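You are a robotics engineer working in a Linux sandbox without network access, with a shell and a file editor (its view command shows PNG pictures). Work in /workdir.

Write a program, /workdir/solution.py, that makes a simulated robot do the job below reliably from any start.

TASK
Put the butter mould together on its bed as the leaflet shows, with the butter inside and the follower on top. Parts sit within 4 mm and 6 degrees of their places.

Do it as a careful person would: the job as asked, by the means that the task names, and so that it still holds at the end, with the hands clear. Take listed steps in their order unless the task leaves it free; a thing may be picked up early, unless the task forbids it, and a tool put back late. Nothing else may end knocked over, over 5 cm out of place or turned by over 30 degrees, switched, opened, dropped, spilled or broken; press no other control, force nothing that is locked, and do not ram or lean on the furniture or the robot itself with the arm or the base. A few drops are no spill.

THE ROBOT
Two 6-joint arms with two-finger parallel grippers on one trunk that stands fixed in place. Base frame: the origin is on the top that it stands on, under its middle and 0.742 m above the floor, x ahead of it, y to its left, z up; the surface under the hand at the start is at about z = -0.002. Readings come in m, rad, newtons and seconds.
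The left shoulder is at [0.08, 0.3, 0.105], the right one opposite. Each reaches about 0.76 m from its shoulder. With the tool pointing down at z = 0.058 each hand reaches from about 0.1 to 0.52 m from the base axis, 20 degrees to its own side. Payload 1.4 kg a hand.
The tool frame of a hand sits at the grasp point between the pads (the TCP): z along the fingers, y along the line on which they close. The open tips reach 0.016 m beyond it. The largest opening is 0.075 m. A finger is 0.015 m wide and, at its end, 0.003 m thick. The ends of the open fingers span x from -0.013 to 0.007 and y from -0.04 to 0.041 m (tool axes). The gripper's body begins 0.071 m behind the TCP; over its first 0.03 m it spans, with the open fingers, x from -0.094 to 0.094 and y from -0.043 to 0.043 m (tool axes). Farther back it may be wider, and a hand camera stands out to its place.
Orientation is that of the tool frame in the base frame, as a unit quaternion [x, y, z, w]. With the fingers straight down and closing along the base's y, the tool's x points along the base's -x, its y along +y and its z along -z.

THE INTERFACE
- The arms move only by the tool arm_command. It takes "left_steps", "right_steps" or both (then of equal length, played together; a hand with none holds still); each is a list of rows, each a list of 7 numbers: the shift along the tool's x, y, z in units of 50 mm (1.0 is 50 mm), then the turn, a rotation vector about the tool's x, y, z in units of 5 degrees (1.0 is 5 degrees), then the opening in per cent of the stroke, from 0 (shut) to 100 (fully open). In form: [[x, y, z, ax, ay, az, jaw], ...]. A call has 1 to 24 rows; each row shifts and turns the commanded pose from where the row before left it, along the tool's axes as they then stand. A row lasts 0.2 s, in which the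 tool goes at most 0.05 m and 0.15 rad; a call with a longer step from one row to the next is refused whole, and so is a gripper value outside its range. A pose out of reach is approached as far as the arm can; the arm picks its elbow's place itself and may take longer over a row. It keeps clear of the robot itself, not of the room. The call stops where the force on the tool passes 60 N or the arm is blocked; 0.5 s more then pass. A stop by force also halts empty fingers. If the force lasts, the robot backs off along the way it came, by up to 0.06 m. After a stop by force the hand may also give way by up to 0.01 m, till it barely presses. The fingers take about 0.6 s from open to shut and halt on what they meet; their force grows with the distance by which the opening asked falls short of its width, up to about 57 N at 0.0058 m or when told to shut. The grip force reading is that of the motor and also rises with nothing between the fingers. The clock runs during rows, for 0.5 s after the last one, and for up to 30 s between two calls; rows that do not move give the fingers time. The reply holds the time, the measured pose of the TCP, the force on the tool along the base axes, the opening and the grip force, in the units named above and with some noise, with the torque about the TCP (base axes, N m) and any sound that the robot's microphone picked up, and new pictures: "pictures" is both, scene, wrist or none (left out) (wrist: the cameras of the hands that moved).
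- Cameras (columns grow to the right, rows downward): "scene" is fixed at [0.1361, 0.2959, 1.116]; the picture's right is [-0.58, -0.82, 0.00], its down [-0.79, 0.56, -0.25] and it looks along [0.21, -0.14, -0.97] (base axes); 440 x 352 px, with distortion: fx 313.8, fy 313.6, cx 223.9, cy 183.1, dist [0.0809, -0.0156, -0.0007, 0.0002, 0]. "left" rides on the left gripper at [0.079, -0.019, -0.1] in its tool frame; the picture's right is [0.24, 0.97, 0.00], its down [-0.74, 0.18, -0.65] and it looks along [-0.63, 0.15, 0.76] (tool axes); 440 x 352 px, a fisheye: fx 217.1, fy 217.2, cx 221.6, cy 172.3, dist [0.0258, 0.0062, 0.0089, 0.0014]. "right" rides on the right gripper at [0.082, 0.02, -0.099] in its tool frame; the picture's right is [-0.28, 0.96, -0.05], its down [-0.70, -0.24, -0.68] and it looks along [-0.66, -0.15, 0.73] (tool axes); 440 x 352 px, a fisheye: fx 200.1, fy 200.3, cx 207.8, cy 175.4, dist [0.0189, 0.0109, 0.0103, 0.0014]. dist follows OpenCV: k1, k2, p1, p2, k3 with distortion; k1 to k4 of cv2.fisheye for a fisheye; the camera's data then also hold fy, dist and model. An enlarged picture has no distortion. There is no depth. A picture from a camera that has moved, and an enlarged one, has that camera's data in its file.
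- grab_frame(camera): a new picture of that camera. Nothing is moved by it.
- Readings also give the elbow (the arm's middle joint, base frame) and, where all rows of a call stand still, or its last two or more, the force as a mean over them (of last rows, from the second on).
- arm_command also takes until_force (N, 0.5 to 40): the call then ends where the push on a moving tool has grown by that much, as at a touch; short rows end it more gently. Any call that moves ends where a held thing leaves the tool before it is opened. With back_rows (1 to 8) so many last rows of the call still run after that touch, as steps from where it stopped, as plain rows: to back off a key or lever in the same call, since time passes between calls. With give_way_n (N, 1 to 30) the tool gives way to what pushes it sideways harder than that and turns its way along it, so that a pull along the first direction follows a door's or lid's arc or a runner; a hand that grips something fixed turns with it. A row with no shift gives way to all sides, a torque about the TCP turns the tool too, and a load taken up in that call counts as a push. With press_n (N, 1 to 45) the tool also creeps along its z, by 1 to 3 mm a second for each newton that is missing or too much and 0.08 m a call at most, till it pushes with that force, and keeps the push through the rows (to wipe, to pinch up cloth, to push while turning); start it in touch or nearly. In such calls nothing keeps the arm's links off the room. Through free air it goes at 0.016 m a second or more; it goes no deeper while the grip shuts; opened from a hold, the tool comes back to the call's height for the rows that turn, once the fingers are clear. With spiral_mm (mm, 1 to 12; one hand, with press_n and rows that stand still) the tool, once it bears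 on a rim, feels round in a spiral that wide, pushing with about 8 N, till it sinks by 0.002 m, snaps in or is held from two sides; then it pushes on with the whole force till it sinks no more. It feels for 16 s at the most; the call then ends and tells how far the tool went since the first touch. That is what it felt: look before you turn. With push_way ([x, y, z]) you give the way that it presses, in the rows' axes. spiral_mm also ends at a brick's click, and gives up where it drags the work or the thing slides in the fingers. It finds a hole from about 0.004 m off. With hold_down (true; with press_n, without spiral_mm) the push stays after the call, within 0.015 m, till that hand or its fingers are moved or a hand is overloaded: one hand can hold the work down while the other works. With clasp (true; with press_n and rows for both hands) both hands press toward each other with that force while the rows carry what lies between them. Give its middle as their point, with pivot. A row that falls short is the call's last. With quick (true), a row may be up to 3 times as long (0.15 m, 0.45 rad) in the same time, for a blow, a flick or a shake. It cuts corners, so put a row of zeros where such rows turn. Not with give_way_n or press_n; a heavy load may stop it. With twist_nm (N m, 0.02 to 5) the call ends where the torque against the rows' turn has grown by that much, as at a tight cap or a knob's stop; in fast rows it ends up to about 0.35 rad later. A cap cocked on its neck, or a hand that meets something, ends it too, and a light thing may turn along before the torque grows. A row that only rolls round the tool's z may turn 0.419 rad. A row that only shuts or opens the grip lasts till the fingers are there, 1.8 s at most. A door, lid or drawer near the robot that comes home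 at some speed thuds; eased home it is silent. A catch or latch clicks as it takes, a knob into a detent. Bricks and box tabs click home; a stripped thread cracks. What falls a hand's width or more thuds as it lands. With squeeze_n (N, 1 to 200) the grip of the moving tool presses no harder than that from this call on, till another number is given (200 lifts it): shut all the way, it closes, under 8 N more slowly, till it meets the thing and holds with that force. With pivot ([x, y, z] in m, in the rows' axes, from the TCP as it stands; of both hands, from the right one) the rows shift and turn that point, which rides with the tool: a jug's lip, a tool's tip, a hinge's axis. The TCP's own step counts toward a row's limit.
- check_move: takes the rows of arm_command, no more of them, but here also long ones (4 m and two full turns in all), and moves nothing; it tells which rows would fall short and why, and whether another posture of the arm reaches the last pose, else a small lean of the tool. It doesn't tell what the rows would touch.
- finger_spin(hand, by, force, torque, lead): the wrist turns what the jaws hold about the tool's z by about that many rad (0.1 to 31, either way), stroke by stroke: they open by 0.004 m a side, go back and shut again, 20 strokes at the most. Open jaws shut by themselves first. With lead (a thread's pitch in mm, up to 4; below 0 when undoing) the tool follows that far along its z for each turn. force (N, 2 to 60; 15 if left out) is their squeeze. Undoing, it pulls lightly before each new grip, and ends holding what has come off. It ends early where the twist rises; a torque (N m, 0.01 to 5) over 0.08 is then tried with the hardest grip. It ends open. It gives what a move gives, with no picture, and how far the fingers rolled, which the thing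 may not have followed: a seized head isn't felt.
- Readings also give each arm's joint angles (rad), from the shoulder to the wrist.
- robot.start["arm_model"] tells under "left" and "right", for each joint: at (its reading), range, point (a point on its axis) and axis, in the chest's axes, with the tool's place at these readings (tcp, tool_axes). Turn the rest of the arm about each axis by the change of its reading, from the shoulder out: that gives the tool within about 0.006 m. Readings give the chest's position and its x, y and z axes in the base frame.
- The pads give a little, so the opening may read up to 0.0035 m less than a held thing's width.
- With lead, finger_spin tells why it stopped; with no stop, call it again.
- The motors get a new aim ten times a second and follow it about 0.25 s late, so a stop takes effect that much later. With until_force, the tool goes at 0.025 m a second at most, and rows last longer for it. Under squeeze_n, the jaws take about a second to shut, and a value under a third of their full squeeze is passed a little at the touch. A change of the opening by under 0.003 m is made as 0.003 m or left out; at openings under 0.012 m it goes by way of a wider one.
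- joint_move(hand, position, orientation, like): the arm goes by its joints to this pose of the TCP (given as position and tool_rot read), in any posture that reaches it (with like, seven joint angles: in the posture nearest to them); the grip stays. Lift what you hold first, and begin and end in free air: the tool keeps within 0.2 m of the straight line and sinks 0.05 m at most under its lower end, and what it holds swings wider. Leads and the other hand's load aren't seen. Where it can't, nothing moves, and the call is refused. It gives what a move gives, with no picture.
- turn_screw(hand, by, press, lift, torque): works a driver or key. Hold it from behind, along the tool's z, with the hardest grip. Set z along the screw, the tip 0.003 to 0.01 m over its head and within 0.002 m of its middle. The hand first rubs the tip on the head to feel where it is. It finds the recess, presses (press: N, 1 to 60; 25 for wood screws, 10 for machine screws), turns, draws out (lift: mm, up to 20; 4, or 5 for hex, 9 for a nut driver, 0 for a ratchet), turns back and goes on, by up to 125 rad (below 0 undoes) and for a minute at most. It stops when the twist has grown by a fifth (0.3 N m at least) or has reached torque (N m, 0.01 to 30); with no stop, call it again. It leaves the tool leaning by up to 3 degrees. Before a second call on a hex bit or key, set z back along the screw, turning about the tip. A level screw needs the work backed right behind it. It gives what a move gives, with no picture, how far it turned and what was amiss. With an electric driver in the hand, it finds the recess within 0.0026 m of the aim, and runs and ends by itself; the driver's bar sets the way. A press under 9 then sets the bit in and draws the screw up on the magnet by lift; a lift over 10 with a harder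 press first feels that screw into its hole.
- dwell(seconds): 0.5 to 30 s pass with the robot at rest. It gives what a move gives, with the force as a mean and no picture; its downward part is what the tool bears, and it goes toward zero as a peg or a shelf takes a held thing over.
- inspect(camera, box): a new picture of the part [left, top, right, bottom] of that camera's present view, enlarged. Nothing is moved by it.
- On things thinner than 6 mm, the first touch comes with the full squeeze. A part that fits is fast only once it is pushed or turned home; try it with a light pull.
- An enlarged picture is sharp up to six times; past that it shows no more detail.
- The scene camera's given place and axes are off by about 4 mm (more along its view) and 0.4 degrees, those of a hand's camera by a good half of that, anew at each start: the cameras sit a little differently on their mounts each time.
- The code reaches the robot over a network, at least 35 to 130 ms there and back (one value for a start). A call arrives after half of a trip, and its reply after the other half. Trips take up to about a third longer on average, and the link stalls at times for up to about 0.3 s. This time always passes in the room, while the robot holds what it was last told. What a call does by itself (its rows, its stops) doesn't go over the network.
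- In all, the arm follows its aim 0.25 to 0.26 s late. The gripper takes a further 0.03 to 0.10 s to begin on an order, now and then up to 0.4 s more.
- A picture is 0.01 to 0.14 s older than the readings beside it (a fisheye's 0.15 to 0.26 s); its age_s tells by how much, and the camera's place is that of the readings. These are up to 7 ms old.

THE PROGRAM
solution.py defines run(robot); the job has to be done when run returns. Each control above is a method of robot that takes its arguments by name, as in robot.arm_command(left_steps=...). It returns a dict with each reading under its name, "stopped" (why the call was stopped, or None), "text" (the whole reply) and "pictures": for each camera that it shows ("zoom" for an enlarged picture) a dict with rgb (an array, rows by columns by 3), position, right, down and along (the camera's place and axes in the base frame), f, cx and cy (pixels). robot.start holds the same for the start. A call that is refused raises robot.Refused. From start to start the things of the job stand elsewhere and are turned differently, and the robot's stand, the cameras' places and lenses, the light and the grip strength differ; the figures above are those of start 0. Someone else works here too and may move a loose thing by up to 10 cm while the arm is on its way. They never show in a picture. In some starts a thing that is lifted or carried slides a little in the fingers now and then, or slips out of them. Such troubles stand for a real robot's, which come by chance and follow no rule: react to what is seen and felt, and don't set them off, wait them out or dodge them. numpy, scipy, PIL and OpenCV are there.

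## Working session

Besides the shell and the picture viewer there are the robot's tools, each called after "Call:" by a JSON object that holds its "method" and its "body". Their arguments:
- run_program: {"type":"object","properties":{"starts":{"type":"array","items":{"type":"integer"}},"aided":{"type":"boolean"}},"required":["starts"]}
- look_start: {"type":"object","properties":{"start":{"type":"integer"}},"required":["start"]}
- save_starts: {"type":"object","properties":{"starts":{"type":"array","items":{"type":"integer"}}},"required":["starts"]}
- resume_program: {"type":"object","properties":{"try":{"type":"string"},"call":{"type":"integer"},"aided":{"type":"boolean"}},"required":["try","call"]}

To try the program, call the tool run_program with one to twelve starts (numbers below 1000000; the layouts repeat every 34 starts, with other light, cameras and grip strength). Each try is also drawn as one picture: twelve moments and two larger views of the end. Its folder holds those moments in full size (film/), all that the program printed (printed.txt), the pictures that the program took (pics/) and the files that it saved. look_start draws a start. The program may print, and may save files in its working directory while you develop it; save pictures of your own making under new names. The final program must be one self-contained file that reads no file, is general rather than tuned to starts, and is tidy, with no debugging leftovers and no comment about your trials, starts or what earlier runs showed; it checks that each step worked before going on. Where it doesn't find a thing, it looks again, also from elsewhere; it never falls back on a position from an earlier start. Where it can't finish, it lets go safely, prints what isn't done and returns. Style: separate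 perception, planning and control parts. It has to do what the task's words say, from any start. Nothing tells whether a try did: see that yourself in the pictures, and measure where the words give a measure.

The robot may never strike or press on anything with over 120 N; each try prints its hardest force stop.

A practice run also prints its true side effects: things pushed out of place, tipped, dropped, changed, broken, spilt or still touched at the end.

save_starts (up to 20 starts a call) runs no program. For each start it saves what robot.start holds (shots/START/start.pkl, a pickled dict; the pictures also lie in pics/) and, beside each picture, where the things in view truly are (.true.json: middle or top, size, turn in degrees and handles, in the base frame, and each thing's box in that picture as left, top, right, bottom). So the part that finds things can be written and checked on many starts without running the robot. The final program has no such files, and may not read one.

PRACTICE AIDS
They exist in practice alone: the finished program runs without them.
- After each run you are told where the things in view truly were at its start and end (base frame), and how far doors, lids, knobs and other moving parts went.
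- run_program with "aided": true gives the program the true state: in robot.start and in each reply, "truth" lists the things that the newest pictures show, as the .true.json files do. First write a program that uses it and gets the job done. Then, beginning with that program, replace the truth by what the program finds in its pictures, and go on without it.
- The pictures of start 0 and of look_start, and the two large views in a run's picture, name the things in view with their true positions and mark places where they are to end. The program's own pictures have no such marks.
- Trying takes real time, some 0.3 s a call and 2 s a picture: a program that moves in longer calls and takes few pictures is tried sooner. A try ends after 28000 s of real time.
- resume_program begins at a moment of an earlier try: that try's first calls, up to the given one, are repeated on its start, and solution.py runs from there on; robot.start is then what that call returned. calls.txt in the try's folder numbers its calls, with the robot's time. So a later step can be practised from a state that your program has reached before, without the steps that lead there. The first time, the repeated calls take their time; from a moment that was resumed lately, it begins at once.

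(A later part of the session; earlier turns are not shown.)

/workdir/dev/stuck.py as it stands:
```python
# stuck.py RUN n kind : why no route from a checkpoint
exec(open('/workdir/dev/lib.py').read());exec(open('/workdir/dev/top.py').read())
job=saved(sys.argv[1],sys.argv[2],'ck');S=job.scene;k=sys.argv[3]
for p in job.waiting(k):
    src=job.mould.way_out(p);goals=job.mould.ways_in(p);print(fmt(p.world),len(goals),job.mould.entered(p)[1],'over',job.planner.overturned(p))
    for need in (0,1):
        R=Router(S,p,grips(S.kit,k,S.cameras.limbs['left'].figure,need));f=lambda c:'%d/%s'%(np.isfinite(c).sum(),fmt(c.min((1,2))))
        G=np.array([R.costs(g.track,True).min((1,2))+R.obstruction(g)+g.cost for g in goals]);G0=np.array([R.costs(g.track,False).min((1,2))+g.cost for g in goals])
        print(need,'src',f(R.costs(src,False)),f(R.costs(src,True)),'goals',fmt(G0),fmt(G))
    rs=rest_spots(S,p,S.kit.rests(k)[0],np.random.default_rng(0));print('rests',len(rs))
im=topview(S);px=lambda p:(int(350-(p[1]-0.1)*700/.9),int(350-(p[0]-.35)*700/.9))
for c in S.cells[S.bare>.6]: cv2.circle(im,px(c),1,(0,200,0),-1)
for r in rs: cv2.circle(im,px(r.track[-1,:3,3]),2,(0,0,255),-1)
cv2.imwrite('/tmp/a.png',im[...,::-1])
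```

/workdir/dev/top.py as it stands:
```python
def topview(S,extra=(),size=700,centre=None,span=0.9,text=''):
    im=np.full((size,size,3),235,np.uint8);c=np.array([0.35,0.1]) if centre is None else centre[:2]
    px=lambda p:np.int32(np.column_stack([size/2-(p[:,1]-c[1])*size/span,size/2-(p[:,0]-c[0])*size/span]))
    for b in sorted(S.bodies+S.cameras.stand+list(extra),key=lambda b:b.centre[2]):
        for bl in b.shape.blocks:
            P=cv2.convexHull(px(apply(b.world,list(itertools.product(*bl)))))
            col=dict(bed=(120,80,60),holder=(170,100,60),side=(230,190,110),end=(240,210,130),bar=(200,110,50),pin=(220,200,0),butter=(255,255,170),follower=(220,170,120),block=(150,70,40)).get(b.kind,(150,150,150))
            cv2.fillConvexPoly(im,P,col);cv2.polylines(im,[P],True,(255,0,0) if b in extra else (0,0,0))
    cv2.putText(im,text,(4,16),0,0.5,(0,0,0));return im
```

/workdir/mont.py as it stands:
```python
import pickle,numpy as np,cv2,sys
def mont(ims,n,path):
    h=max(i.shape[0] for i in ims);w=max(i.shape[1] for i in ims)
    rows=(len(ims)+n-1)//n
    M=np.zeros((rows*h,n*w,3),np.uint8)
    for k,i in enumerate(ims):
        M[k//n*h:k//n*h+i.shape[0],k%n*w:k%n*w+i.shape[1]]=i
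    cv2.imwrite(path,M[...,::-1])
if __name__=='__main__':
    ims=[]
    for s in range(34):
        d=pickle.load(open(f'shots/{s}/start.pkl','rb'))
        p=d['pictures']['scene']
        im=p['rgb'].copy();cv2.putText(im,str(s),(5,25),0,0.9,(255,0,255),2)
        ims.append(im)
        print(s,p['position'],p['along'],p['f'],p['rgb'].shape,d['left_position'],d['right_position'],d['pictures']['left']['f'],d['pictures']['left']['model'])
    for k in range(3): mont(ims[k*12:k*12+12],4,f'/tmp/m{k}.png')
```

```bash
cd /workdir && cat dev/lib.py && ls runs/080_start638 | head -50 && grep -nE "TROUBLE|LEG|SHOVE|CLEAR|BRING" runs/080_start638/log.txt | tail -30
```

```text
import sys,glob,pickle,json,time,os
sys.path.insert(0,'/workdir')
for f in sorted(glob.glob('/workdir/src/*.py'))+['/workdir/dev/harness.py']: exec(compile(open(f).read(),f,'exec'))
from mont import mont
VERB+=os.environ.get('V','').split()
def draw(pic,bodies,others=(),k=2,gain=1.3,text=None):
    o=Outline(pic,bodies,others,2.0)
    im=cv2.resize(np.clip(pic.rgb*gain,0,255).astype(np.uint8),None,fx=k,fy=k,interpolation=cv2.INTER_CUBIC)
    cols=[(0,255,0),(0,255,255),(255,0,255),(255,255,255),(80,140,255),(255,0,0)]
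    for p,i in zip(o.pixels,o.owner):
        x,y=np.rint((p+0.5)*k-0.5).astype(int); im[y,x]=cols[i%6]
        if k>1: im[y,x+1]=cols[i%6]
    if text: cv2.putText(im,text,(4,16),0,0.5,(255,255,0),1)
    return im
def saved(run,n,tag='look'): return restore(min(glob.glob('/workdir/runs/%s_start%s/%s_*'%(*run.split('_'),tag)),key=lambda f:abs(int(f[-8:-4])-int(n))))
def crop(p,b,others,k=3,size=420,text=None):
    im=np.pad(draw(p,[b],others,k),((size,size),(size,size),(0,0)));u=np.clip(np.int32(p.project(b.centre)*k),0,p.size*k)+size//2;im=im[u[1]:u[1]+size,u[0]:u[0]+size].copy()
    if text: cv2.putText(im,text,(4,16),0,0.5,(255,255,0),1)
    return im
calls.txt
ck_0043.pkl
ck_0071.pkl
ck_0098.pkl
ck_0127.pkl
ck_0158.pkl
ck_0221.pkl
ck_0274.pkl
ck_0308.pkl
ck_0353.pkl
ck_0426.pkl
ck_0492.pkl
ck_0555.pkl
ck_0625.pkl
ck_0649.pkl
ck_0660.pkl
ck_0712.pkl
ck_0767.pkl
ck_0796.pkl
ck_0823.pkl
ck_0851.pkl
ck_0881.pkl
ck_1009.pkl
ck_1072.pkl
ck_1111.pkl
film.png
log.txt
look_0166.pkl
look_0172.pkl
look_0180.pkl
look_0185.pkl
look_0192.pkl
look_0215.pkl
look_0221.pkl
look_0229.pkl
look_0235.pkl
look_0245.pkl
look_0250.pkl
look_0258.pkl
look_0268.pkl
look_0274.pkl
look_0283.pkl
look_0290.pkl
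look_0302.pkl
look_0308.pkl
look_0313.pkl
look_0321.pkl
look_0347.pkl
look_0353.pkl
look_0362.pkl
74:158 239 LEG side left 0.26 <1.8 0.0 54.4 -0.0 -160.0 -0.0> <477.6 155.9 1.9 0.2 -0.4 -121.5> <282.0 286.4 11.2 -0.0 -0.0 -128.0>
101:180 281 BRING False 0.09 <2.3 -0.2 54.1 -0.4 -159.8 0.1> <282.0 286.4 11.2 -0.0 -0.0 -128.0>
158:221 346 LEG side right 4.23 <33.2 0.0 50.9 163.1 0.0 -76.1> <522.2 128.0 1.4 -0.0 0.2 -121.8> <320.0 -100.0 -3.6 -0.0 -0.0 -120.0>
187:245 381 BRING False 3.37 <33.2 -0.0 50.0 163.2 -0.1 -76.0> <320.0 -100.0 -3.6 -0.0 -0.0 -120.0>
225:274 426 LEG side left 0.25 <-1.8 0.0 54.4 177.3 0.0 31.3> <319.5 -100.0 -3.3 0.1 -0.4 -120.0> <344.3 237.8 11.2 0.0 0.0 52.0>
257:302 464 BRING False 0.09 <-2.2 0.5 53.6 177.2 -0.0 30.9> <344.3 237.8 11.2 0.0 0.0 52.0>
265:308 481 BRING False 0.14 <-4.2 0.2 59.5 -177.2 0.2 -31.5> <344.3 237.8 11.2 0.0 0.0 52.0>
327:353 547 LEG end left 0.04 <2.4 -0.0 51.0 -179.3 0.0 15.7> <452.1 239.9 1.7 -0.2 -0.2 -121.9> <350.6 310.1 20.7 0.0 0.0 142.0>
353:377 582 BRING False 0.02 <2.1 0.2 48.8 178.9 0.3 -14.8> <350.6 310.1 20.7 0.0 0.0 142.0>
421:426 663 LEG end left 0.04 <2.4 -0.0 51.0 -179.3 0.0 15.7> <390.6 140.7 1.4 0.1 -0.1 -121.7> <275.2 213.4 20.7 0.0 0.0 142.0>
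442:445 691 BRING False 0.02 <1.6 0.1 49.3 178.9 -0.1 -14.9> <275.2 213.4 20.7 0.0 0.0 142.0>
509:492 770 LEG bar left 0.42 <-7.1 0.0 22.7 177.3 0.0 31.3> <232.2 -29.0 -3.8 0.5 -1.2 -123.7> <318.5 367.8 43.7 0.0 0.0 -38.0>
534:513 799 BRING False 0.15 <-7.2 0.5 22.8 176.4 1.1 31.6> <318.5 367.8 43.7 0.0 0.0 -38.0>
613:555 893 LEG bar left 9.66 <0.0 9.6 31.2 119.3 -119.3 15.7> <307.7 10.3 -3.9 -0.1 -0.3 134.2> <198.6 241.6 43.7 0.0 0.0 -38.0>
642:579 949 BRING False 7.00 <-0.0 10.5 32.1 119.2 -119.2 15.0> <198.6 241.6 43.7 0.0 0.0 -38.0>
747:649 1107 TROUBLE the hands cannot get at what comes next
764:660 1154 LEG pin left 14.98 <5.0 8.7 0.1 44.2 -76.5 48.2> <130.9 335.6 7.5 14.8 -81.6 -7.7> <300.0 -21.5 6.9 58.9 -58.9 -24.6>
795:683 1203 BRING False 4.86 <9.9 16.7 0.4 43.2 -75.6 48.7> <267.7 -106.0 6.9 41.7 -72.1 -24.6>
832:712 1252 LEG pin left 2.41 <4.2 7.2 5.7 125.0 72.1 -58.3> <270.4 -114.6 7.6 45.9 -68.4 -18.3> <413.4 293.8 93.2 1.6 0.3 82.0>
862:736 1284 BRING False 2.10 <4.3 7.9 7.6 124.1 73.8 -57.6> <413.4 293.8 93.2 1.6 0.3 82.0>
928:823 1413 LEG pin right 4.05 <9.1 0.0 4.4 -0.0 -110.0 -0.0> <17.8 130.8 7.0 -2.1 -80.5 -2.5> <306.8 157.1 93.2 0.3 1.5 -53.0>
959:840 1454 BRING False 2.92 <9.0 0.1 4.3 -1.1 -109.8 -0.3> <306.8 157.1 93.2 0.3 1.5 -53.0>
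964:842 1469 TROUBLE no free way for the right arm
975:851 1484 BRING False 3.24 <9.0 0.0 4.4 -0.8 -109.8 -0.8> <306.8 157.1 93.2 0.3 1.5 -53.0>
1013:881 1544 LEG butter left 1.28 <-1.8 0.0 50.1 177.3 0.0 31.3> <565.5 353.7 3.6 6.2 -3.1 67.0> <313.1 262.1 53.5 0.0 0.0 52.0>
1051:977 1656 BRING False 1.24 <-4.0 0.1 47.4 -176.7 0.2 -30.2> <313.1 262.1 57.7 0.0 0.0 52.0>
1093:1009 1716 LEG follower left 0.17 <-0.0 -3.7 54.7 -116.4 116.4 20.5> <312.9 483.5 -3.7 0.3 -0.0 -14.2> <312.8 262.4 70.4 -0.0 -0.0 -128.0>
1115:1030 1742 BRING False 0.09 <0.1 -3.7 54.6 -116.2 116.5 20.5> <312.8 262.4 70.4 -0.0 -0.0 -128.0>
```

```bash
cd /workdir && time python dev/stuck.py 080_638 649 pin
```

```text
<131.1 335.6 6.5 14.2 -83.8 -8.7> 8 None over False
0 src 238/[0.00 0.43] 0/[inf inf] goals [[0.02 1.15] [0.32 1.45] [0.72 1.85] [1.24 2.35] [0.02 0.29] [0.32 0.59] [0.72 0.99] [1.22 1.49]] [[5.53 inf] [3.13 inf] [1.71 10.41] [1.24 3.60] [4.29 3.94] [2.74 3.71] [1.61 2.12] [1.22 1.94]]
1 src 412/[0.00 0.43] 0/[inf inf] goals [[0.02 1.06] [0.32 1.36] [0.72 1.76] [1.24 2.26] [0.02 0.29] [0.32 0.59] [0.72 0.99] [1.22 1.49]] [[5.53 inf] [3.13 inf] [1.71 10.41] [1.24 3.60] [4.29 3.94] [2.74 3.71] [1.61 2.12] [1.22 1.94]]
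rests 576
real	0m4.057s
user	0m3.741s
sys	0m0.316s
```

View /tmp/a.png

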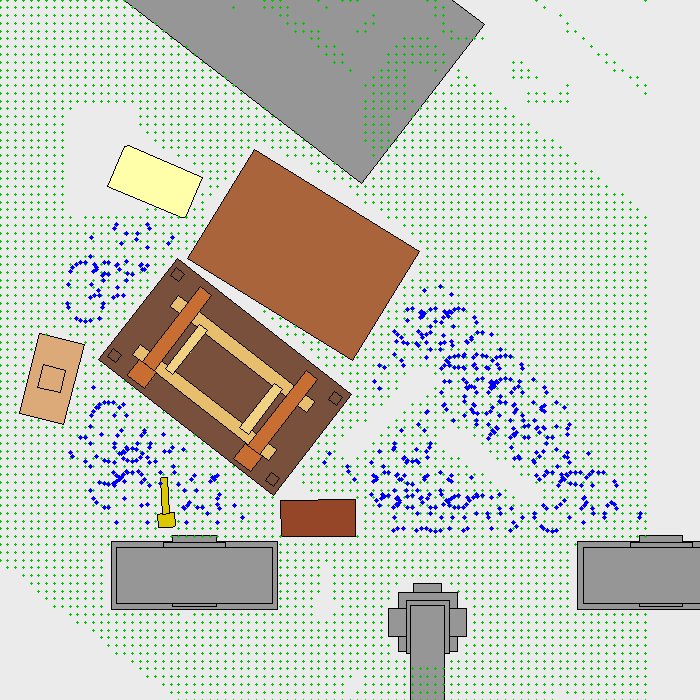

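Call:
{"method": "look_start", "body": {"start": 638}}

```text
time: 0.0
left_position: [0.1942, 0.5252, 0.1178]
left_tool_rot: [0.0, 1.0, 0.003, -0.003]
left_wrist_force: [0.2, 0.0, 0.2]
left_torque: [0.01, 0.0, -0.01]
left_grip_width: 0.075
left_finger_force: 0.1
left_joint angles: [-0.897, 0.056, 0.0, 1.798, 1.285, 1.58, -0.897]
left_elbow: [0.0821, 0.3271, 0.369]
right_position: [0.3839, -0.2213, 0.1231]
right_tool_rot: [-0.001, 1.0, -0.001, -0.017]
right_wrist_force: [0.0, -0.2, -0.5]
right_torque: [0.03, 0.01, 0.01]
right_grip_width: 0.075
right_finger_force: 0.0
right_joint angles: [0.208, 0.442, 0.0, 1.297, 1.436, 1.566, 0.206]
right_elbow: [0.1901, -0.2721, 0.3441]
chest position: [0.0, -0.0001, 0.1051]
chest axes: [[1.0, 0.0, 0.0], [0.0, 1.0, 0.0], [0.0, 0.0, 1.0]]
pictures: runs/081_start638/pics/000_scene.png, runs/081_start638/pics/000_right.png, runs/081_start638/pics/000_left.png
```

```bash
cd /workdir && cat src/c_kit.py | sed -n 100,230p; grep -n "def robot_stand" -A25 src/*.py
```

```text
                    bar=[self.at(x, -57.5, 21.6, 90) for x in (-82, 82)],
                    pin=[self.at(x, 55.3, 41.6) for x in (-82, 82)],
                    butter=[self.at()], follower=[self.at(z=46)])

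    def flips(self, kind):
        """The four half turns, none included, that leave a part's bounding box as it is."""
        middle = shift(*self.shapes[kind].centre)
        return middle @ np.array([turn(*np.pi * axis) for axis in np.eye(4, 3)[::-1]]) @ inverse(middle)

    def symmetries(self, kind):
        if kind == "pin":
            return np.array([turn(z=k * np.pi / 12) for k in range(24)])
        return self.flips(kind)[:dict(side=1, bar=1, block=1, follower=2).get(kind, 4)]

    def lying(self, kind, x=0.0, y=0.0):
        """A thing turned by so many degrees about its x axis and then the y axis, resting on a level top."""
        turned, shape = turn(y=y * DEG) @ turn(x=x * DEG), self.shapes[kind]
        return shift(*-apply(turned, shape.centre)[:2], -apply(turned, shape.corners)[:, 2].min()) @ turned

    def rests(self, kind, fallen=False):
        """The ways in which a thing is laid out, the usual one first, and those in which it may land."""
        laid = dict(pin=[(0, -82.5), (180, 0), (0, -110), (0, -62)],
                    block=[(0, 0), (90, 0), (0, 90)]).get(kind, [(0, 0)])
        landed = dict(side=[(90, 0), (-90, 0)], end=[(90, 0), (0, 90)], bar=[(90, 2), (-90, 2), (180, 6)],
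                      butter=[(90, 0), (0, 90)], follower=[(90, 0), (111, 0), (180, 0)]).get(kind, [])
        return [self.lying(kind, *degrees) for degrees in laid + landed * fallen]


def leaflet(scale, foot):
    """A card that leans back, toward the y of its foot's pose, with the room for its prop behind it."""
    shape = Shape(scale, 6)
    shape.box([about(0, 420), (0, 2), (0, 306)], WHITE)
    return Body("leaflet", shape.finish([about(0, 424), (0, 110), (0, 308)]), foot @ turn(x=-30 * DEG))


def robot_shape(*boxes, guards=()):
    """Guards are boxes that hide nothing from a camera, but that hands and parts have to keep out of."""
    shape = Shape()
    for spans in boxes:
        shape.box(spans, ROBOT, edges=False)
    return shape.finish(*boxes, *guards)


class Figure:
    """The bulk of one arm: solids that hide things from a camera, and balls that keep it off them."""

    FINGER = np.array([(16, -3, 7, 3), (-15, -29, 10, 7.5), (-37, -49, 12, 17), (-48, -66, 13, 22),
                       (-54, -90, 13, 24), (-71, -92, 13, 24)], float)     # z, least x, most x, thickness
    FINGER_EDGES = np.array([
        [(-1.4, -0.05, 15.8), (-5, -0.3, 13), (-16.1, -0.35, 0), (-33.9, 0.8, -20), (-48.9, 1.8, -37)],
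        [(6.2, 0.3, 15.9), (8.5, 2.0, 12), (7.7, 4.55, 0), (8.3, 7.1, -15), (8.1, 13.8, -30)]])
    PALM = robot_shape([(-100, 12), (-45, 45), (-92, -62)], [(-75, -13), (-31, 31), (-200, -92)])
    LINKS = [robot_shape([(-33, 33), (-38, 38), (-35, 295)]),
             robot_shape([(-92, -28), (-32, 32), (0, 280)], [(-92, 38), (-48, 48), (-38, 75)]),
             robot_shape([(-92, 36), (-38, 38), (-112, 35)])]
    CAMERA = robot_shape([(-16, 16), (-16, 16), (-20, 14)])

    def __init__(self, hand, mount):
        self.kin, self.mount = Kinematics(hand), mount
        self.fingers = {sign: self.finger(sign) for sign in (-1, 1)}
        self.gloves = {sign: self.glove(sign) for sign in (-1, 1)}
        self.stalk = Shape()
        ends = np.array([(-20, 0, -120), mount[:3, 3] / MM - (0, 0, 5)])
        self.stalk.solid([end + (0, y, z) for end in ends for y in (-7, 7) for z in (-7, 7)], ROBOT, False)
        self.stalk.finish()

    @classmethod
    def finger(cls, sign):
        """The part of a finger by whose outline its own camera finds its place."""
        shape, edges = Shape(1.0, 1.0), cls.FINGER_EDGES * (1, sign, 1)
        shape.line(*edges[:, 0])
        for i in range(edges.shape[1] - 1):
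            inner, outer = edges[:, i:i + 2]
            shape.solid([*inner, *outer, *(outer * (1, 0.1, 1))], ROBOT, False)
            shape.line(*inner)
            shape.line(*outer)
        return shape.finish()

    @classmethod
    def glove(cls, sign):
        shape = Shape()
        for upper, lower in zip(cls.FINGER, cls.FINGER[1:]):
            shape.solid([(x, sign * y, z + 0.5) for z, x0, x1, thick in (upper, lower)
                         for x in (x0 - 1, x1) for y in (-0.4, thick + 0.5)], ROBOT, False)
        return shape.finish()

    def link_poses(self, q):
        q = np.asarray(q, float)
        points = self.kin.chain(q)[0]
        out = np.zeros(q.shape[:-1] + (3, 4, 4))
        out[..., :3, :3] = axis_turns(2, q[..., :1]) @ axis_turns(1, np.cumsum(q[..., 1:4], -1))
        out[..., :3, 3], out[..., 3, 3] = points[..., [0, 1, 3], :], 1
        return out

    def hand_balls(self, opening):
        """Centres (tool frame) and radii of balls that cover the hand, with some room to spare."""
        balls = []
        for z in (14.5, 10, 4, -4, -14, -26, -38, -50, -62):
            x0, x1, thick = (np.interp(-z, -self.FINGER[:, 0], self.FINGER[:, i]) for i in (1, 2, 3))
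            r = thick / 2
            for x in np.linspace(x0 + r, x1 - r, int((x1 - x0) / max(thick, 9)) + 1):
                balls += [(x, sign * (opening / MM / 2 + r), z, r + (15 - z) * 0.07) for sign in (-1, 1)]
        balls += [(x, y, -80, 22) for x in (-84, -44, -4) for y in (-29, 0, 29)]
        balls += [(-50, 0, -112, 45), (-44, 0, -140, 40), (-44, 0, -170, 45)]
        camera = self.mount[:3, 3] / MM
        balls += [(*camera, 25), (*(0.65 * camera + (-7, 0, -45)), 14), (*(0.35 * camera + (-13, 0, -80)), 14)]
        return np.array(balls) * MM

    def arm_balls(self, q):
        """Centres (world) and radii of balls that cover upper arm, forearm and wrist."""
        local = np.array([(0, 0, 70, 45), (0, 0, 135, 42), (0, 0, 200, 42), (1, 0, 0, 58), (1, -55, 40, 55),
                          (1, -60, 110, 42), (1, -60, 175, 42), (2, 0, -74, 50), (2, -55, -55, 48), (2, -60, 0, 50)])
        poses = self.link_poses(q)[..., local[:, 0], :3, :]
        centres = poses[..., 3] + (poses[..., 0] * local[:, 1:2] + poses[..., 2] * local[:, 2:3]) * MM
        return centres, local[:, 3] * MM


def robot_stand():
    """The arms' feet and the mast between them."""
    foot = robot_shape([(-44, 44), (-107, 107), (-20, -3)],
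                       *[[(-x, x), (-y, y), (0, 75)] for x, y in ((37, 20), (30, 30), (20, 37))],
                       *[[(-x, x + 12), (-y, y), (72, 138)] for x, y in ((40, 28), (30, 40), (18, 48))],
                       guards=[[(-36, 36), (-100, 100), (-10, 53)]])
    mast = robot_shape(*[[(-x, x), (-y, y), (-10, 70)] for x, y in ((50, 18), (38, 38), (18, 50))],
                       [(-40, 28), (-28, 28), (0, 130)])
    pole = robot_shape([(-22, 22), (-22, 22), (0, 750)])
    return [Body("robot", foot, shift(*Kinematics(hand).foot)) for hand in HANDS] + [
        Body("robot", mast), Body("robot", pole, shift(z=0.08) @ turn(y=-16 * DEG))]
src/c_kit.py:217:def robot_stand():
src/c_kit.py-218-    """The arms' feet and the mast between them."""
src/c_kit.py-219-    foot = robot_shape([(-44, 44), (-107, 107), (-20, -3)],
src/c_kit.py-220-                       *[[(-x, x), (-y, y), (0, 75)] for x, y in ((37, 20), (30, 30), (20, 37))],
src/c_kit.py-221-                       *[[(-x, x + 12), (-y, y), (72, 138)] for x, y in ((40, 28), (30, 40), (18, 48))],
src/c_kit.py-222-                       guards=[[(-36, 36), (-100, 100), (-10, 53)]])
src/c_kit.py-223-    mast = robot_shape(*[[(-x, x), (-y, y), (-10, 70)] for x, y in ((50, 18), (38, 38), (18, 50))],
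src/c_kit.py-224-                       [(-40, 28), (-28, 28), (0, 130)])
src/c_kit.py-225-    pole = robot_shape([(-22, 22), (-22, 22), (0, 750)])
src/c_kit.py-226-    return [Body("robot", foot, shift(*Kinematics(hand).foot)) for hand in HANDS] + [
src/c_kit.py-227-        Body("robot", mast), Body("robot", pole, shift(z=0.08) @ turn(y=-16 * DEG))]
```

View /workdir/runs/081_start638/pics/000_scene.png

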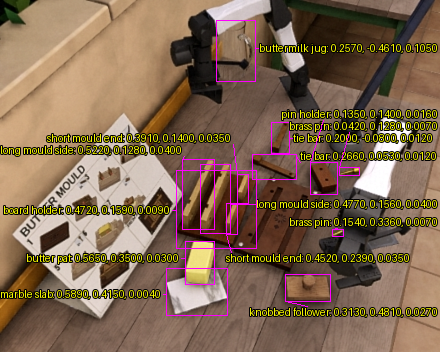

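```bash
cd /workdir && sed -n 1,100p src/c_kit.py; cat src/i_control.py; sed -n 740,870p runs/080_start638/log.txt | cut -c1-220
```

```text
class Kit:
    """The mould's parts at one scale, and where they belong on the bed and in the holder.

    The bed's frame has its origin in the middle of the mould's floor, x along the grooves and
    y toward the pin holes. A part's origin is in the middle of its underside; a bar's lies under
    its head, with x toward the tip, and a pin's in its head, with z away from the tip.
    """

    MASSES = dict(side=0.14, end=0.03, bar=0.03, pin=0.05, butter=0.22, follower=0.08, block=0.08)

    def __init__(self, scale):
        self.scale, self.mm = scale, scale * MM
        spacings = dict(bed=2, holder=3, side=1.5, end=1.5, bar=1, pin=0.7, butter=2, follower=1.5, block=2)
        self.shapes = {kind: getattr(self, kind)(Shape(scale, spacing)) for kind, spacing in spacings.items()}
        self.pinched_butter = self.butter(Shape(scale, 2), 50.7)
        self.pinched_butter.hue = self.shapes["butter"].hue

    def at(self, x=0.0, y=0.0, z=0.0, degrees=0.0):
        return shift(x * self.mm, y * self.mm, z * self.mm) @ turn(z=degrees * DEG)

    def body(self, kind, local=None, parent=None):
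        return Body(kind, self.shapes[kind], local, parent)

    @staticmethod
    def bed(shape):
        plate = [about(0, 269.6), (-75, 80), (-22, 0)]
        shape.box(plate, WALNUT, [[about(0, 211.6), about(y, 17.2), (-8, 1)] for y in (-37, 37)])
        bolts = list(itertools.product((-122, 122), (-60, 65)))
        for x, y in bolts:
            shape.solid([(x + 5.6 * np.sin(a), y + 5.6 * np.cos(a), z)
                         for a in np.arange(6) * np.pi / 3 for z in (0, 4)], WHITE)
        for x in (-82, 82):
            shape.hole(x, 55, 0, 5.25)
        return shape.finish(plate, *[[about(x, 12), about(y, 12), (0, 4)] for x, y in bolts])

    @staticmethod
    def holder(shape):
        plate = [about(0, 236), about(0, 156), (0, 18)]
        shape.box(plate, TEAK)
        return shape.finish(plate)

    @staticmethod
    def side(shape):
        board = [about(0, 210), about(0, 16), (0, 66)]
        mortises = [[about(x, 19.8), (-9, 9), (29.6, 44)] for x in (-82, 82)]
        dados = [[about(x, 13.4), (2, 9), (-1, 67)] for x in (-58, 58)]
        shape.box(board, MAPLE, mortises + dados)
        return shape.finish(board)

    @staticmethod
    def end(shape):
        board = [about(0, 68.4), about(0, 12), (0, 58)]
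        shape.rounded_box(board, 1.3, MAPLE)
        return shape.finish(board)

    @staticmethod
    def bar(shape):
        head, shaft = [about(0, 24), about(0, 26), (0, 24)], [(12, 121), about(0, 17.9), (0, 12)]
        shape.rounded_box(head, 2.0, TEAK)
        shape.solid(list(itertools.product(*shaft)) + list(itertools.product([127], about(0, 12.4), (2.4, 9.6))), TEAK)
        shape.hole(113, 0, 12, 4.1)
        return shape.finish(head, [(12, 127), about(0, 18), (0, 12)])

    @staticmethod
    def pin(shape):
        shape.turned([(-8, 9), (6, 9), (8, 7)], BRASS, rings=[0, 1, 2])
        shape.turned([(-52, 2), (-46, 3.5), (-8, 3.5)], BRASS, rings=[0])
        return shape.finish([about(0, 17), about(0, 17), (-8, 8)], [about(0, 7), about(0, 7), (-52, -8)])

    @staticmethod
    def butter(shape, width=53):
        pat = [about(0, 98), about(0, width), (0, 46)]
        shape.rounded_box(pat, 5.0, BUTTER)
        return shape.finish(pat)

    @staticmethod
    def follower(shape):
        plate = [about(0, 100.8), about(0, 55.8), (0, 18)]
        shape.rounded_box(plate, 2.0, BEECH)
        shape.turned([(18, 10.5), (41, 10.5)], BEECH)
        shape.turned([(41, 13), (43, 15), (51, 15), (53, 13)], BEECH, rings=[1, 2])
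        return shape.finish(plate, [about(0, 28), about(0, 28), (18, 53)])

    @staticmethod
    def block(shape):
        block = [about(0, 90), about(0, 44), about(0, 32)]
        shape.box(block, TEAK)
        return shape.finish(block)

    def in_holder(self):
        return [("side", self.at(0, 6, 5)), ("side", self.at(0, 56, 5)),
                ("end", self.at(-55, -56, 5)), ("end", self.at(55, -56, 5))]

    def seats(self):
        """Where the parts belong on the bed, in the leaflet's order."""
        return dict(side=[self.at(0, -37, -8), self.at(0, 37, -8, 180)],
                    end=[self.at(x, 0, 0, 90) for x in (-58, 58)],
                    bar=[self.at(x, -57.5, 21.6, 90) for x in (-82, 82)],


# ======================================================================================
# Control
# ======================================================================================

def strides(start, goal, length, angle):
    """Poses that lead evenly to the goal, in steps of at most this length and angle."""
    step = twist_between(start, goal)
    count = int(max(norm(step[:3]) / length, norm(step[3:]) / angle)) + 1
    return [blend(start, goal, k / count) for k in range(1, count)] + [goal]


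class Arm:
    """Moves one arm. The soft joints stop short of their aim, so the aim is set ahead by a lead."""

    ROW_UNITS = np.array([0.05] * 3 + [5 * DEG] * 3)
    MOST_LEAD = np.array([6 * MM, 6 * MM, 8 * MM] + [1.5 * DEG] * 3)
    STIFFNESS = np.array([80, 80, 80, 10, 10, 10])      # N m for a radian, of each joint
    FRICTION = np.array([0.2, 0.42, 0.33, 0.22, 0.25, 0.21]) * DEG      # how far short of its aim a joint stops
    JAW_STIFFNESS = 6.5 / MM
    PAD_GIVE = (0, 2.8, 4.6, 8.7, 20), np.array([0, 1.4, 2.1, 3.1, 4]) * MM     # on butter, under so many newtons

    def __init__(self, robot, limb, limbs):
        self.robot, self.limb, self.limbs = robot, limb, limbs
        self.aim, self.jaw = limb.stance.read, 100.0
        self.rebase()

    def braced(self, q):
        """The aims with which the joints bear the held part in these postures."""
        if not self.limb.held:
            return q
        heights = self.limb.kin.forward(q[..., None, :] + 1e-4 * np.eye(7, 6))[..., 2, :] @ self.limb.held.local[:, 3]
        return q + 9.81 * self.limb.load * (heights[..., :6] - heights[..., 6:]) / 1e-4 / self.STIFFNESS

    def rebase(self):
        """Counts from where the tool has come to rest."""
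        self.target, self.lead = self.limb.stance.read, np.zeros(6)

    def aim_for(self, q, coming_from):
        """The aim with which the free arm comes to rest in a posture."""
        return self.limb.kin.forward(self.braced(q) + self.FRICTION * np.tanh((q - coming_from) / (0.15 * DEG)))

    def settle(self, before):
        """Makes good the drift of the robot's own record of the aim, after a free move from the given aim."""
        self.rebase()
        likely = self.aim_for(*self.limb.kin.solve(np.array([self.target, self.target @ inverse(self.aim) @ before])))
        self.aim = blend(self.aim, likely, np.clip(size_of(twist_between(self.aim, likely)) / (5 * MM), 0.5, 1))

    def play(self, aims, **options):
        kin = self.limb.kin
        aims = [aim if aim is self.aim else kin.forward(kin.confine(kin.solve(aim))) for aim in aims]
        aims = [aim for a, b in zip([self.aim] + aims, aims) for aim in strides(a, b, 0.048, 0.148)]
        for first in range(0, len(aims), 24):
            some = np.array([self.aim, *aims[first:first + 24]])
            steps = twist_between(some[:-1], some[1:]).round(9) / self.ROW_UNITS
            self.send([[*map(float, step), self.jaw] for step in steps], some[-1], **options)

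    def send(self, rows, aim, **options):
        """Has the robot run rows that end at the given aim."""
        try:
            reply = self.robot.arm_command(**{self.limb.hand + "_steps": rows}, **options)
        except self.robot.Refused as refusal:
            self.rebase()
            raise Trouble(str(refusal))
        for limb in self.limbs.values():
            limb.update(reply)
        fault = reply["stopped"] or "out of reach" in reply["text"] and "a pose was out of reach"
        self.aim = self.limb.reading(reply) if fault else aim
        if reply["stopped"] or size_of(twist_between(self.aim, aim)) > 12 * MM:
            self.rebase()
            raise Trouble(fault)

    def sweep(self, postures, pace=1.0):
        """Runs through joint readings, with a soft start and end."""
        kin = self.limb.kin
        poses = kin.forward(kin.confine(self.braced(postures)))
        poses[0] = self.aim
        steps = twist_between(poses[:-1], poses[1:])
        clock = np.append(0, np.cumsum(np.maximum(norm(steps[:, :3]) / 0.04, norm(steps[:, 3:]) / 0.14) + 1e-9)) / pace
        count = int(clock[-1]) + 3
        speeds = np.minimum(np.minimum(np.arange(count) + 1, count - np.arange(count)), 3)
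        places = np.interp(np.cumsum(speeds) / speeds.sum() * clock[-1], clock, np.arange(len(poses))) - 1e-9
        aims = [blend(poses[int(at)], poses[int(at) + 1], at % 1) for at in places]
        self.play(aims + aims[-1:])
        debug("swept", self.limb.hand, len(aims), md(twist_between(self.aim, self.limb.stance.read)))
        self.settle(aims[-3])

    def visit(self, postures):
        """Goes straight from one joint reading to the next."""
        stops = [self.limb.kin.solve(self.limb.stance.read)] + postures
        self.sweep(np.concatenate([np.linspace(a, b, 30) for a, b in zip(stops, stops[1:])]))

    def travel(self, path, pace=1.0):
        """Follows a planned path of true postures."""
        limb, kin = self.limb, self.limb.kin
        knots = np.linspace(0, len(path) - 1, 7).astype(int)
        offsets = (kin.solve(np.array([limb.stance.read, *map(limb.reading_for, kin.forward(path[knots[1:]]))]))
                   - path[knots])
        self.sweep(path + np.transpose([np.interp(np.arange(len(path)), knots, column) for column in offsets.T]), pace)

    def miss(self):
        """From the reading to the target, along and about the world's axes."""
        read = self.limb.stance.read
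        return np.append(self.target[:3, 3] - read[:3, 3], rotvec(self.target @ inverse(read)))

    def steer(self, target, tries, within, speed=0.008):
        self.target, miss = target, np.zeros(6)
        for _ in range(tries):
            plain = self.aim_for(*self.limb.kin.solve(np.array([target, self.limb.stance.read])))
            aim = pose(turn(*self.lead[3:])[:3, :3] @ plain[:3, :3], plain[:3, 3] + self.lead[:3])
            self.play(strides(self.aim, aim, speed, 8 * speed) + [aim])
            before, miss = miss, self.miss()
            gain = 0.35 if before[:3] @ miss[:3] < 0 else np.clip(size_of(miss) / (3.5 * MM), 0.35, 1)
            self.lead = np.clip(self.lead + gain * miss, -self.MOST_LEAD, self.MOST_LEAD)
            debug("steer", md(miss), md(self.lead))
            if size_of(miss) < within:
                break

    def glide(self, tool, within=np.inf):
        """Goes straight to a true pose through free air."""
        self.steer(self.limb.reading_for(tool), 5, within, 0.012)
        debug("glide", md(self.miss()), md(self.lead), REC.last[self.limb.hand + "_wrist_force"])
        if norm(self.miss()[:3]) > within + 7 * MM:
            raise Trouble("the %s hand is held up" % self.limb.hand)

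    def ease(self, tool, insist=True):
        """Leads the tool to a true pose through light touches; False where something stops it."""
        start, goal = self.target, self.limb.reading_for(tool)
        way = goal[:3, 3] - start[:3, 3]
        count = int(norm(way) / 0.008) + 1
        for k in range(1, count + 1):
            self.steer(blend(start, goal, k / count), 3 if k == count else 1, 1.0 * MM, 0.005)
            debug("ease", k, count, md(self.miss()), md(self.lead), REC.last[self.limb.hand + "_wrist_force"])
            if norm(self.miss()[:3]) > 5.5 * MM and not (insist and self.wiggle()):
                return False
        return True

    def wiggle(self):
        """Rocks the tool while it goes on pushing; True if that has freed it."""
        way, aim = unit(self.miss()[:3]), self.aim
        rocks = []
        for k in range(14):
            size = np.sin(np.pi * (k + 1) / 14)
            aside, about = (np.sin(k * rate + np.arange(3) * 2.1) * size for rate in (1.1, 0.75))
            rocks.append(shift(*np.cross(way, aside) * 6 * MM) @ aim @ turn(*about * 1.5 * DEG))
        self.play(rocks)
        debug("wiggle", md(self.miss()), REC.last[self.limb.hand + "_wrist_force"])
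        return norm(self.miss()[:3]) < 4 * MM

    def relax(self):
        """Takes the push off whatever the tool touches."""
        self.lead = np.zeros(6)
        self.steer(self.limb.stance.read, 1, np.inf)

    def open(self, width, **options):
        jaw = float(np.clip(100 * width / WIDEST, 0, 100))
        if abs(jaw - self.jaw) > 1:
            self.jaw = jaw
            self.play([self.aim], **options)

    def shut(self, squeeze):
        self.jaw = 0.0
        self.play([self.aim] * 3, squeeze_n=squeeze)
        self.await_fingers()

    def pinch(self, width, force):
        """Grips butter of at most this width with up to this force.

        Told to shut, the jaws would go in steps of 3 mm, which is too coarse. So they touch it ever deeper, from
        an open start each time, and are told to shut only to keep their grip. As they overdo any closing that
        is still due when they touch, each order is the widest that still takes them to the goal, and is at once
        followed by a wider one, too near to be carried out.
        """
        span, wanted = width + 6 * MM, 3.3
        for _ in range(10):
            start, depth = self.notch(span), np.interp(wanted, *self.PAD_GIVE) + wanted / self.JAW_STIFFNESS
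            goal = start - np.floor((start - width + depth) / MM) * MM
            opening, felt = self.feel(goal + np.array([0.44, 1.45, 1.45]) * MM, 4)
            debug("pinch", width / MM, (width - goal) / MM, opening / MM, felt)
            width, wanted = opening + np.interp(felt, *self.PAD_GIVE), force
            if felt > force - 1.5:
                break
            with contextlib.suppress(Trouble):
                self.relax()
        self.shut(float(max(felt - 2.3, 1)))

    def notch(self, width):
        """Opens the jaws to about this width, and finds their setting more finely than it can be read.

        They travel in whole millimetres, so each order for a half shows on which side of a guess they stand.
        """
        setting = self.feel([width] * 2, 2)[0]
        for step, doubt in ((3.5, 0.16), (-3.5, 0.08), (3.5, 0.04), (-3.5, 0.02)):
            setting += step * MM
            setting += np.sign(self.feel([setting] * 2, 1)[0] - setting) * (0.5 - doubt) * MM
        return setting

    def feel(self, widths, readings):
        """Sends the jaws to some openings in turn; gives the opening that they reach and their force."""
        jaws = [float(min(100 * width / WIDEST, 100)) for width in widths]
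        self.jaw = jaws[-1]
        with contextlib.suppress(Trouble):      # the robot may take a faint touch for a slip
            self.send([[0.0] * 6 + [jaw] for jaw in jaws], self.aim, squeeze_n=200)
        replies = [self.robot.dwell(seconds=0.5) for _ in range(readings)]
        return np.mean([[reply[self.limb.hand + name] for name in ("_grip_width", "_finger_force")]
                        for reply in replies], axis=0)

    def await_fingers(self):
        for _ in range(8):
            before = self.limb.stance.opening
            self.play([self.aim])
            if before - self.limb.stance.opening < MM:
                break
        debug("shut", self.limb.stance.opening / MM, REC.last[self.limb.hand + "_finger_force"])
645 1086 steer [-0.11 -0.14 -0.47 -0.02 0.19 0.10] [0.33 0.27 -0.21 0.01 0.09 0.04]
645 1086 glide [-0.11 -0.14 -0.47 -0.02 0.19 0.10] [0.33 0.27 -0.21 0.01 0.09 0.04] [0.00 0.30 -0.10]
649 1089 aim [0.59 [0.32 0.13 -0.14 0.08 0.06 -0.01]]
649 1090 marks bed:0.48/1253 end:0.65/311 sid:0.66/704 sid:0.64/1014 hol:0.70/151 blo:0.39/63 bar:0.54/46
649 1090 look bar  4 0.37 717 0.78 0.65 all 0.55 body [-0.22 0.84 -0.33 -0.44 -0.24 -0.60] hand [0.24 -0.08 -0.14 0.01 0.04 -0.02]
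649 1092 reconsider bar [0.42 0.18 0.18 0.20 0.20 0.20 0.21 0.26 0.27 0.29 0.25 0.22 0.22 0.22 0.21 0.20 0.18] False
649 1092 pushed [-2.75 0.47 -0.58 -0.49 -0.14 -0.46]
649 1107 TROUBLE the hands cannot get at what comes next
650 1121 steer [0.00 0.80 0.10 0.00 0.00 0.00] [0.00 0.28 0.04 0.00 0.00 0.00]
651 1121 shut 0.00 42.50
652 1122 steer [-0.20 0.70 0.10 0.09 -0.05 0.10] [-0.07 0.25 0.03 0.03 -0.02 0.04]
653 1123 shut 74.70 0.00
653 1123 lookout left 1110 0.60 [-0.05 -0.23 1.95 1.44 -0.22 -0.58]
653 1123 travel left [-0.05 -0.23 1.95 1.44 -0.22 -0.58]
654 1125 swept left 6 [0.28 -0.29 0.64 0.30 0.20 -0.40]
655 1126 lookout right 5195 0.44 [1.45 0.09 1.48 0.90 -0.37 -0.93]
655 1126 travel right [1.45 0.09 1.48 0.90 -0.37 -0.93]
656 1130 swept right 18 [-1.04 -0.24 -0.48 0.25 -0.36 -0.05]
660 1133 aim [0.58 [-0.01 0.55 0.05 -0.05 0.11 -0.17]]
660 1133 marks bed:0.55/312 sid:0.60/182 sid:0.63/144 bar:0.28/141 end:0.55/41 bar:0.58/30 fol:0.55/107
660 1133 look pin  4 0.53 645 0.57 1.00 all 0.53 body [0.95 0.23 0.27 0.79 2.31 -0.00] hand [-0.10 0.49 0.03 -0.12 0.12 -0.11]
660 1135 reconsider pin [0.45 0.44 0.36 0.10 0.12 0.10 0.11 0.23 0.26 0.08 0.13 0.08 0.29] False
660 1137 route pin 14.98 584 10 [[0 43 59] [0 14 3]]
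660 1142 route pin 15.22 584 9 [[0 43 59] [1 36 7]]
660 1154 LEG pin left 14.98 <5.0 8.7 0.1 44.2 -76.5 48.2> <130.9 335.6 7.5 14.8 -81.6 -7.7> <300.0 -21.5 6.9 58.9 -58.9 -24.6>
660 1154 lookout right 5381 0.82 [1.49 -0.35 2.01 0.93 0.29 0.11]
660 1155 travel right [1.49 -0.35 2.01 0.93 0.29 0.11]
661 1172 swept right 11 [-2.71 0.53 -0.95 -0.30 -0.33 0.01]
662 1174 aim [0.51 [0.16 0.70 -0.66 -0.09 -0.07 -0.12]]
662 1174 travel left [0.97 0.27 2.18 1.45 0.33 0.99]
663 1178 swept left 15 [-0.41 -1.20 -0.85 -0.55 0.22 0.10]
666 1180 aim [0.52 [0.38 -0.04 -0.69 0.09 0.27 -0.14]]
666 1181 marks bed:0.59/246 sid:0.54/56 sid:0.26/36 bar:0.36/76 end:0.45/4 blo:0.56/99 bar:0.00/0
666 1181 look pin  3 0.66 429 0.70 1.00 all 0.58 body [-0.16 -0.39 0.37 0.31 0.81 0.08] hand [0.29 -0.06 0.77 0.22 0.08 -0.10]
666 1181 reconsider pin [0.66] False
668 1183 steer [0.07 0.62 -0.39 0.18 0.31 0.07] [0.02 0.22 -0.14 0.06 0.11 0.02]
668 1183 glide [0.07 0.62 -0.39 0.18 0.31 0.07] [0.02 0.22 -0.14 0.06 0.11 0.02] [-0.30 0.10 0.20]
671 1186 aim [0.52 [0.77 0.74 -0.71 -0.00 -0.10 -0.09]]
671 1186 marks bed:0.54/199 sid:0.55/94 sid:0.30/68 bar:0.37/81 end:0.62/2 blo:0.56/99 bar:0.00/0
671 1186 look pin  3 0.67 434 0.72 1.00 all 0.57 body [0.04 -0.14 -0.15 -0.08 -0.10 -0.07] hand [0.40 0.55 -0.02 0.03 -0.09 -0.05]
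671 1187 reconsider pin [0.67] False
672 1189 steer [0.02 -5.46 -6.35 -0.35 -0.31 -0.08] [0.04 -5.24 -6.48 -0.29 -0.20 -0.06]
673 1190 steer [1.22 -3.66 -5.75 -0.40 -1.16 0.27] [1.26 -6.00 -8.00 -0.68 -1.36 0.21]
674 1191 steer [1.42 -3.96 -5.65 -0.40 -0.86 0.40] [2.67 -6.00 -8.00 -1.08 -1.50 0.61]
675 1191 steer [1.42 -3.96 -5.65 -0.40 -0.86 0.40] [4.09 -6.00 -8.00 -1.47 -1.50 1.00]
676 1192 steer [1.12 -3.86 -5.65 0.38 -0.94 0.37] [5.21 -6.00 -8.00 -1.10 -1.50 1.37]
676 1192 glide [1.12 -3.86 -5.65 0.38 -0.94 0.37] [5.21 -6.00 -8.00 -1.10 -1.50 1.37] [2.60 13.40 17.30]
677 1194 steer [-0.90 -2.20 -1.10 -0.41 0.10 -0.00] [-0.67 -1.65 -0.82 -0.31 0.07 -0.00]
679 1196 shut 16.50 60.10
680 1198 steer [0.00 0.56 0.39 0.12 -0.08 0.04] [-0.67 -1.45 -0.69 -0.27 0.05 0.01]
680 1198 glide [0.00 0.56 0.39 0.12 -0.08 0.04] [-0.67 -1.45 -0.69 -0.27 0.05 0.01] [0.90 -0.40 -1.10]
683 1201 aim [0.50 [0.31 -0.32 -0.27 0.07 0.01 -0.03]]
683 1201 marks bed:0.57/190 sid:0.51/82 sid:0.42/62 bar:0.42/89 end:0.62/4 bar:0.00/0 blo:0.69/36
683 1201 look pin held 3 0.73 267 0.20 0.74 all 0.60 body [-0.05 -0.28 0.01 0.70 0.20 0.00] hand [0.24 -0.24 -0.16 0.01 -0.00 0.04]
683 1203 route pin 4.86 584 9 [[0 49 52] [0 14 3]]
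683 1203 BRING False 4.86 <9.9 16.7 0.4 43.2 -75.6 48.7> <267.7 -106.0 6.9 41.7 -72.1 -24.6>
683 1204 lookout right 4564 0.28 [0.35 -0.47 1.85 1.41 -0.16 -0.70]
683 1204 travel right [0.35 -0.47 1.85 1.41 -0.16 -0.70]
684 1210 swept right 9 [1.50 -0.01 1.52 0.28 0.42 0.22]
685 1212 aim [0.57 [-0.29 0.26 0.04 0.00 -0.01 -0.28]]
685 1212 travel left [-0.89 0.64 1.30 1.06 0.32 -1.17]
687 1224 swept left 34 [-1.98 1.73 0.90 -0.49 -0.51 -0.22]
691 1227 aim [0.53 [-0.45 0.31 0.16 0.01 0.02 -0.18]]
691 1227 marks hol:0.31/53 bed:0.51/178 bar:0.34/31 sid:0.67/21 end:0.00/0 but:0.53/4
691 1227 look pin held 4 0.69 392 0.68 0.73 all 0.60 body [-0.03 0.05 0.00 -0.21 -0.09 -0.03] hand [-0.56 0.51 0.21 0.01 0.02 -0.17]
692 1229 steer [0.82 0.12 -0.11 -0.11 0.04 0.05] [0.29 0.04 -0.04 -0.04 0.02 0.02]
692 1229 glide [0.82 0.12 -0.11 -0.11 0.04 0.05] [0.29 0.04 -0.04 -0.04 0.02 0.02] [0.90 -0.90 -0.10]
693 1231 steer [0.63 -1.40 0.71 -0.17 -0.35 -0.10] [0.59 -0.64 0.31 -0.12 -0.15 -0.03]
694 1232 steer [0.73 0.10 0.91 -0.14 0.26 -0.08] [0.84 -0.60 0.63 -0.17 -0.06 -0.06]
694 1232 glide [0.73 0.10 0.91 -0.14 0.26 -0.08] [0.84 -0.60 0.63 -0.17 -0.06 -0.06] [-0.10 0.60 -0.30]
698 1235 aim [0.54 [-0.09 -0.19 -0.34 0.01 0.01 0.08]]
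698 1235 marks hol:0.32/28 bed:0.51/129 sid:0.40/1
698 1235 look pin held 4 0.69 384 0.62 0.73 all 0.63 body [0.02 -0.08 0.03 -0.04 -0.02 0.02] hand [-0.53 0.30 0.00 -0.04 -0.01 0.06]
699 1237 steer [-0.77 -0.16 -0.27 -0.03 0.15 -0.11] [0.58 -0.66 0.53 -0.19 -0.01 -0.10]
699 1237 glide [-0.77 -0.16 -0.27 -0.03 0.15 -0.11] [0.58 -0.66 0.53 -0.19 -0.01 -0.10] [-0.60 -0.20 -0.50]
700 1238 steer [0.82 -0.40 0.92 -0.10 -0.20 -0.04] [0.88 -0.81 0.87 -0.22 -0.08 -0.11]
700 1238 ease 1 2 [0.82 -0.40 0.92 -0.10 -0.20 -0.04] [0.88 -0.81 0.87 -0.22 -0.08 -0.11] [-0.60 -0.10 0.00]
701 1240 steer [-0.49 -0.24 -0.79 -0.11 -0.09 -0.06] [0.71 -0.90 0.59 -0.26 -0.11 -0.13]
701 1240 ease 2 2 [-0.49 -0.24 -0.79 -0.11 -0.09 -0.06] [0.71 -0.90 0.59 -0.26 -0.11 -0.13] [0.60 -0.40 0.10]
702 1241 steer [0.80 -0.60 -0.40 -0.22 -0.03 0.02] [0.28 -0.21 -0.14 -0.08 -0.01 0.01]
706 1244 aim [0.53 [0.51 -0.21 0.21 0.02 0.05 0.06]]
706 1244 marks hol:0.36/27 bed:0.52/116 sid:0.00/0
706 1244 look pin held 4 0.68 374 0.62 0.73 all 0.63 body [-0.03 -0.01 0.04 -0.01 0.16 0.02] hand [0.63 -0.11 0.41 -0.03 0.04 0.10]
706 1244 placed pin True [-0.04 1.19 0.96] 0.17
708 1248 steer [0.35 -0.68 0.57 -0.09 0.00 0.09] [0.40 -0.45 0.06 -0.11 -0.01 0.04]
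708 1248 glide [0.35 -0.68 0.57 -0.09 0.00 0.09] [0.40 -0.45 0.06 -0.11 -0.01 0.04] [-0.10 0.40 -1.10]
712 1251 aim [0.45 [0.68 0.85 1.19 -0.15 0.06 0.16]]
712 1251 marks hol:0.38/61 bed:0.50/192 bar:0.37/37 sid:0.69/31 blo:0.83/1 end:0.01/3 bar:0.24/4
712 1251 look pin  4 0.60 659 0.90 0.97 all 0.56 body [6.91 -7.02 -1.25 5.00 5.69 0.15] hand [1.14 0.07 0.78 -0.10 0.07 0.16]
712 1251 reconsider pin [0.58] False
712 1251 released pin []
712 1252 route pin 2.41 8 7 [[0 14 3]]
712 1252 LEG pin left 2.41 <4.2 7.2 5.7 125.0 72.1 -58.3> <270.4 -114.6 7.6 45.9 -68.4 -18.3> <413.4 293.8 93.2 1.6 0.3 82.0>
712 1253 lookout right 2186 0.00 [0.68 -0.44 1.33 1.13 -0.18 -0.20]
712 1253 travel right [0.68 -0.44 1.33 1.13 -0.18 -0.20]
713 1256 swept right 8 [2.56 -0.82 0.65 0.06 0.37 -0.00]
714 1257 aim [0.44 [1.87 0.12 0.74 -0.08 0.40 0.08]]
714 1257 travel left [-1.46 0.72 1.32 1.05 -0.60 1.19]
716 1264 swept left 32 [1.14 -1.08 -0.26 0.62 -0.07 0.01]
720 1267 aim [0.42 [1.19 -0.26 0.18 0.07 0.09 -0.06]]
720 1267 marks
720 1267 look pin  3 0.55 473 0.84 1.00 all 0.55 body [-1.63 0.13 0.05 -0.06 -0.12 -0.10] hand [0.39 -1.53 1.91 0.35 0.10 0.05]
720 1267 reconsider pin [0.54] False
722 1269 steer [-0.09 -1.35 1.24 -0.29 -0.06 0.06] [-0.05 -0.71 0.65 -0.15 -0.03 0.03]
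722 1269 glide [-0.09 -1.35 1.24 -0.29 -0.06 0.06] [-0.05 -0.71 0.65 -0.15 -0.03 0.03] [-0.50 -0.60 0.10]
725 1272 aim [0.46 [-0.94 -0.28 -1.14 -0.07 -0.06 0.12]]
725 1272 marks
725 1272 look pin  3 0.55 479 0.82 1.00 all 0.55 body [1.06 -0.13 -0.47 -0.06 0.09 0.03] hand [-0.65 0.28 -0.31 -0.07 -0.05 0.04]
725 1272 reconsider pin [0.55] False
726 1273 steer [1.69 -0.90 -1.15 -0.24 0.16 -0.02] [1.03 -1.28 -0.09 -0.31 0.07 0.02]
727 1274 steer [1.29 -0.80 -1.15 -0.39 0.01 0.20] [1.73 -1.72 -0.71 -0.52 0.07 0.13]
728 1275 steer [1.29 -0.80 -1.15 -0.39 0.01 0.20] [2.43 -2.15 -1.34 -0.73 0.08 0.24]
729 1276 steer [1.29 -0.80 -1.15 -0.39 0.01 0.20] [3.13 -2.58 -1.97 -0.94 0.08 0.35]
730 1277 steer [1.29 -0.80 -1.15 -0.39 0.01 0.20] [3.84 -3.02 -2.59 -1.16 0.09 0.46]
730 1277 glide [1.29 -0.80 -1.15 -0.39 0.01 0.20] [3.84 -3.02 -2.59 -1.16 0.09 0.46] [-2.20 0.30 3.10]
732 1279 shut 18.00 60.30
733 1281 steer [-3.74 2.11 1.31 0.88 0.16 -0.37] [0.09 -0.91 -1.28 -0.28 0.24 0.08]
733 1281 glide [-3.74 2.11 1.31 0.88 0.16 -0.37] [0.09 -0.91 -1.28 -0.28 0.24 0.08] [-0.20 0.60 -1.40]
736 1283 aim
736 1284 marks
736 1284 look pin held 3 0.61 367 0.82 0.94 all 0.61 body [1.54 -0.79 -1.26 -0.49 -0.10 0.07] hand [-0.66 -0.85 0.27 0.10 -0.01 0.10]
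736 1284 route pin 2.10 8 7 [[0 49 3]]
736 1284 BRING False 2.10 <4.3 7.9 7.6 124.1 73.8 -57.6> <413.4 293.8 93.2 1.6 0.3 82.0>
736 1285 lookout right 3112 0.23 [0.66 -0.17 1.63 0.75 -0.64 -1.12]
736 1285 travel right [0.66 -0.17 1.63 0.75 -0.64 -1.12]
737 1290 swept right 9 [-0.38 1.18 -2.75 0.07 0.38 0.14]
738 1291 aim [0.50 [-0.48 -0.43 0.23 0.10 -0.01 0.14]]
738 1294 MAKEWAY left
738 1294 lookout right 3851 -0.01 [0.50 -0.47 1.32 0.98 -0.19 -1.28]
738 1294 travel right [0.50 -0.47 1.32 0.98 -0.19 -1.28]
739 1301 swept right 9 [-0.80 0.44 0.77 -0.06 -0.21 0.39]
```

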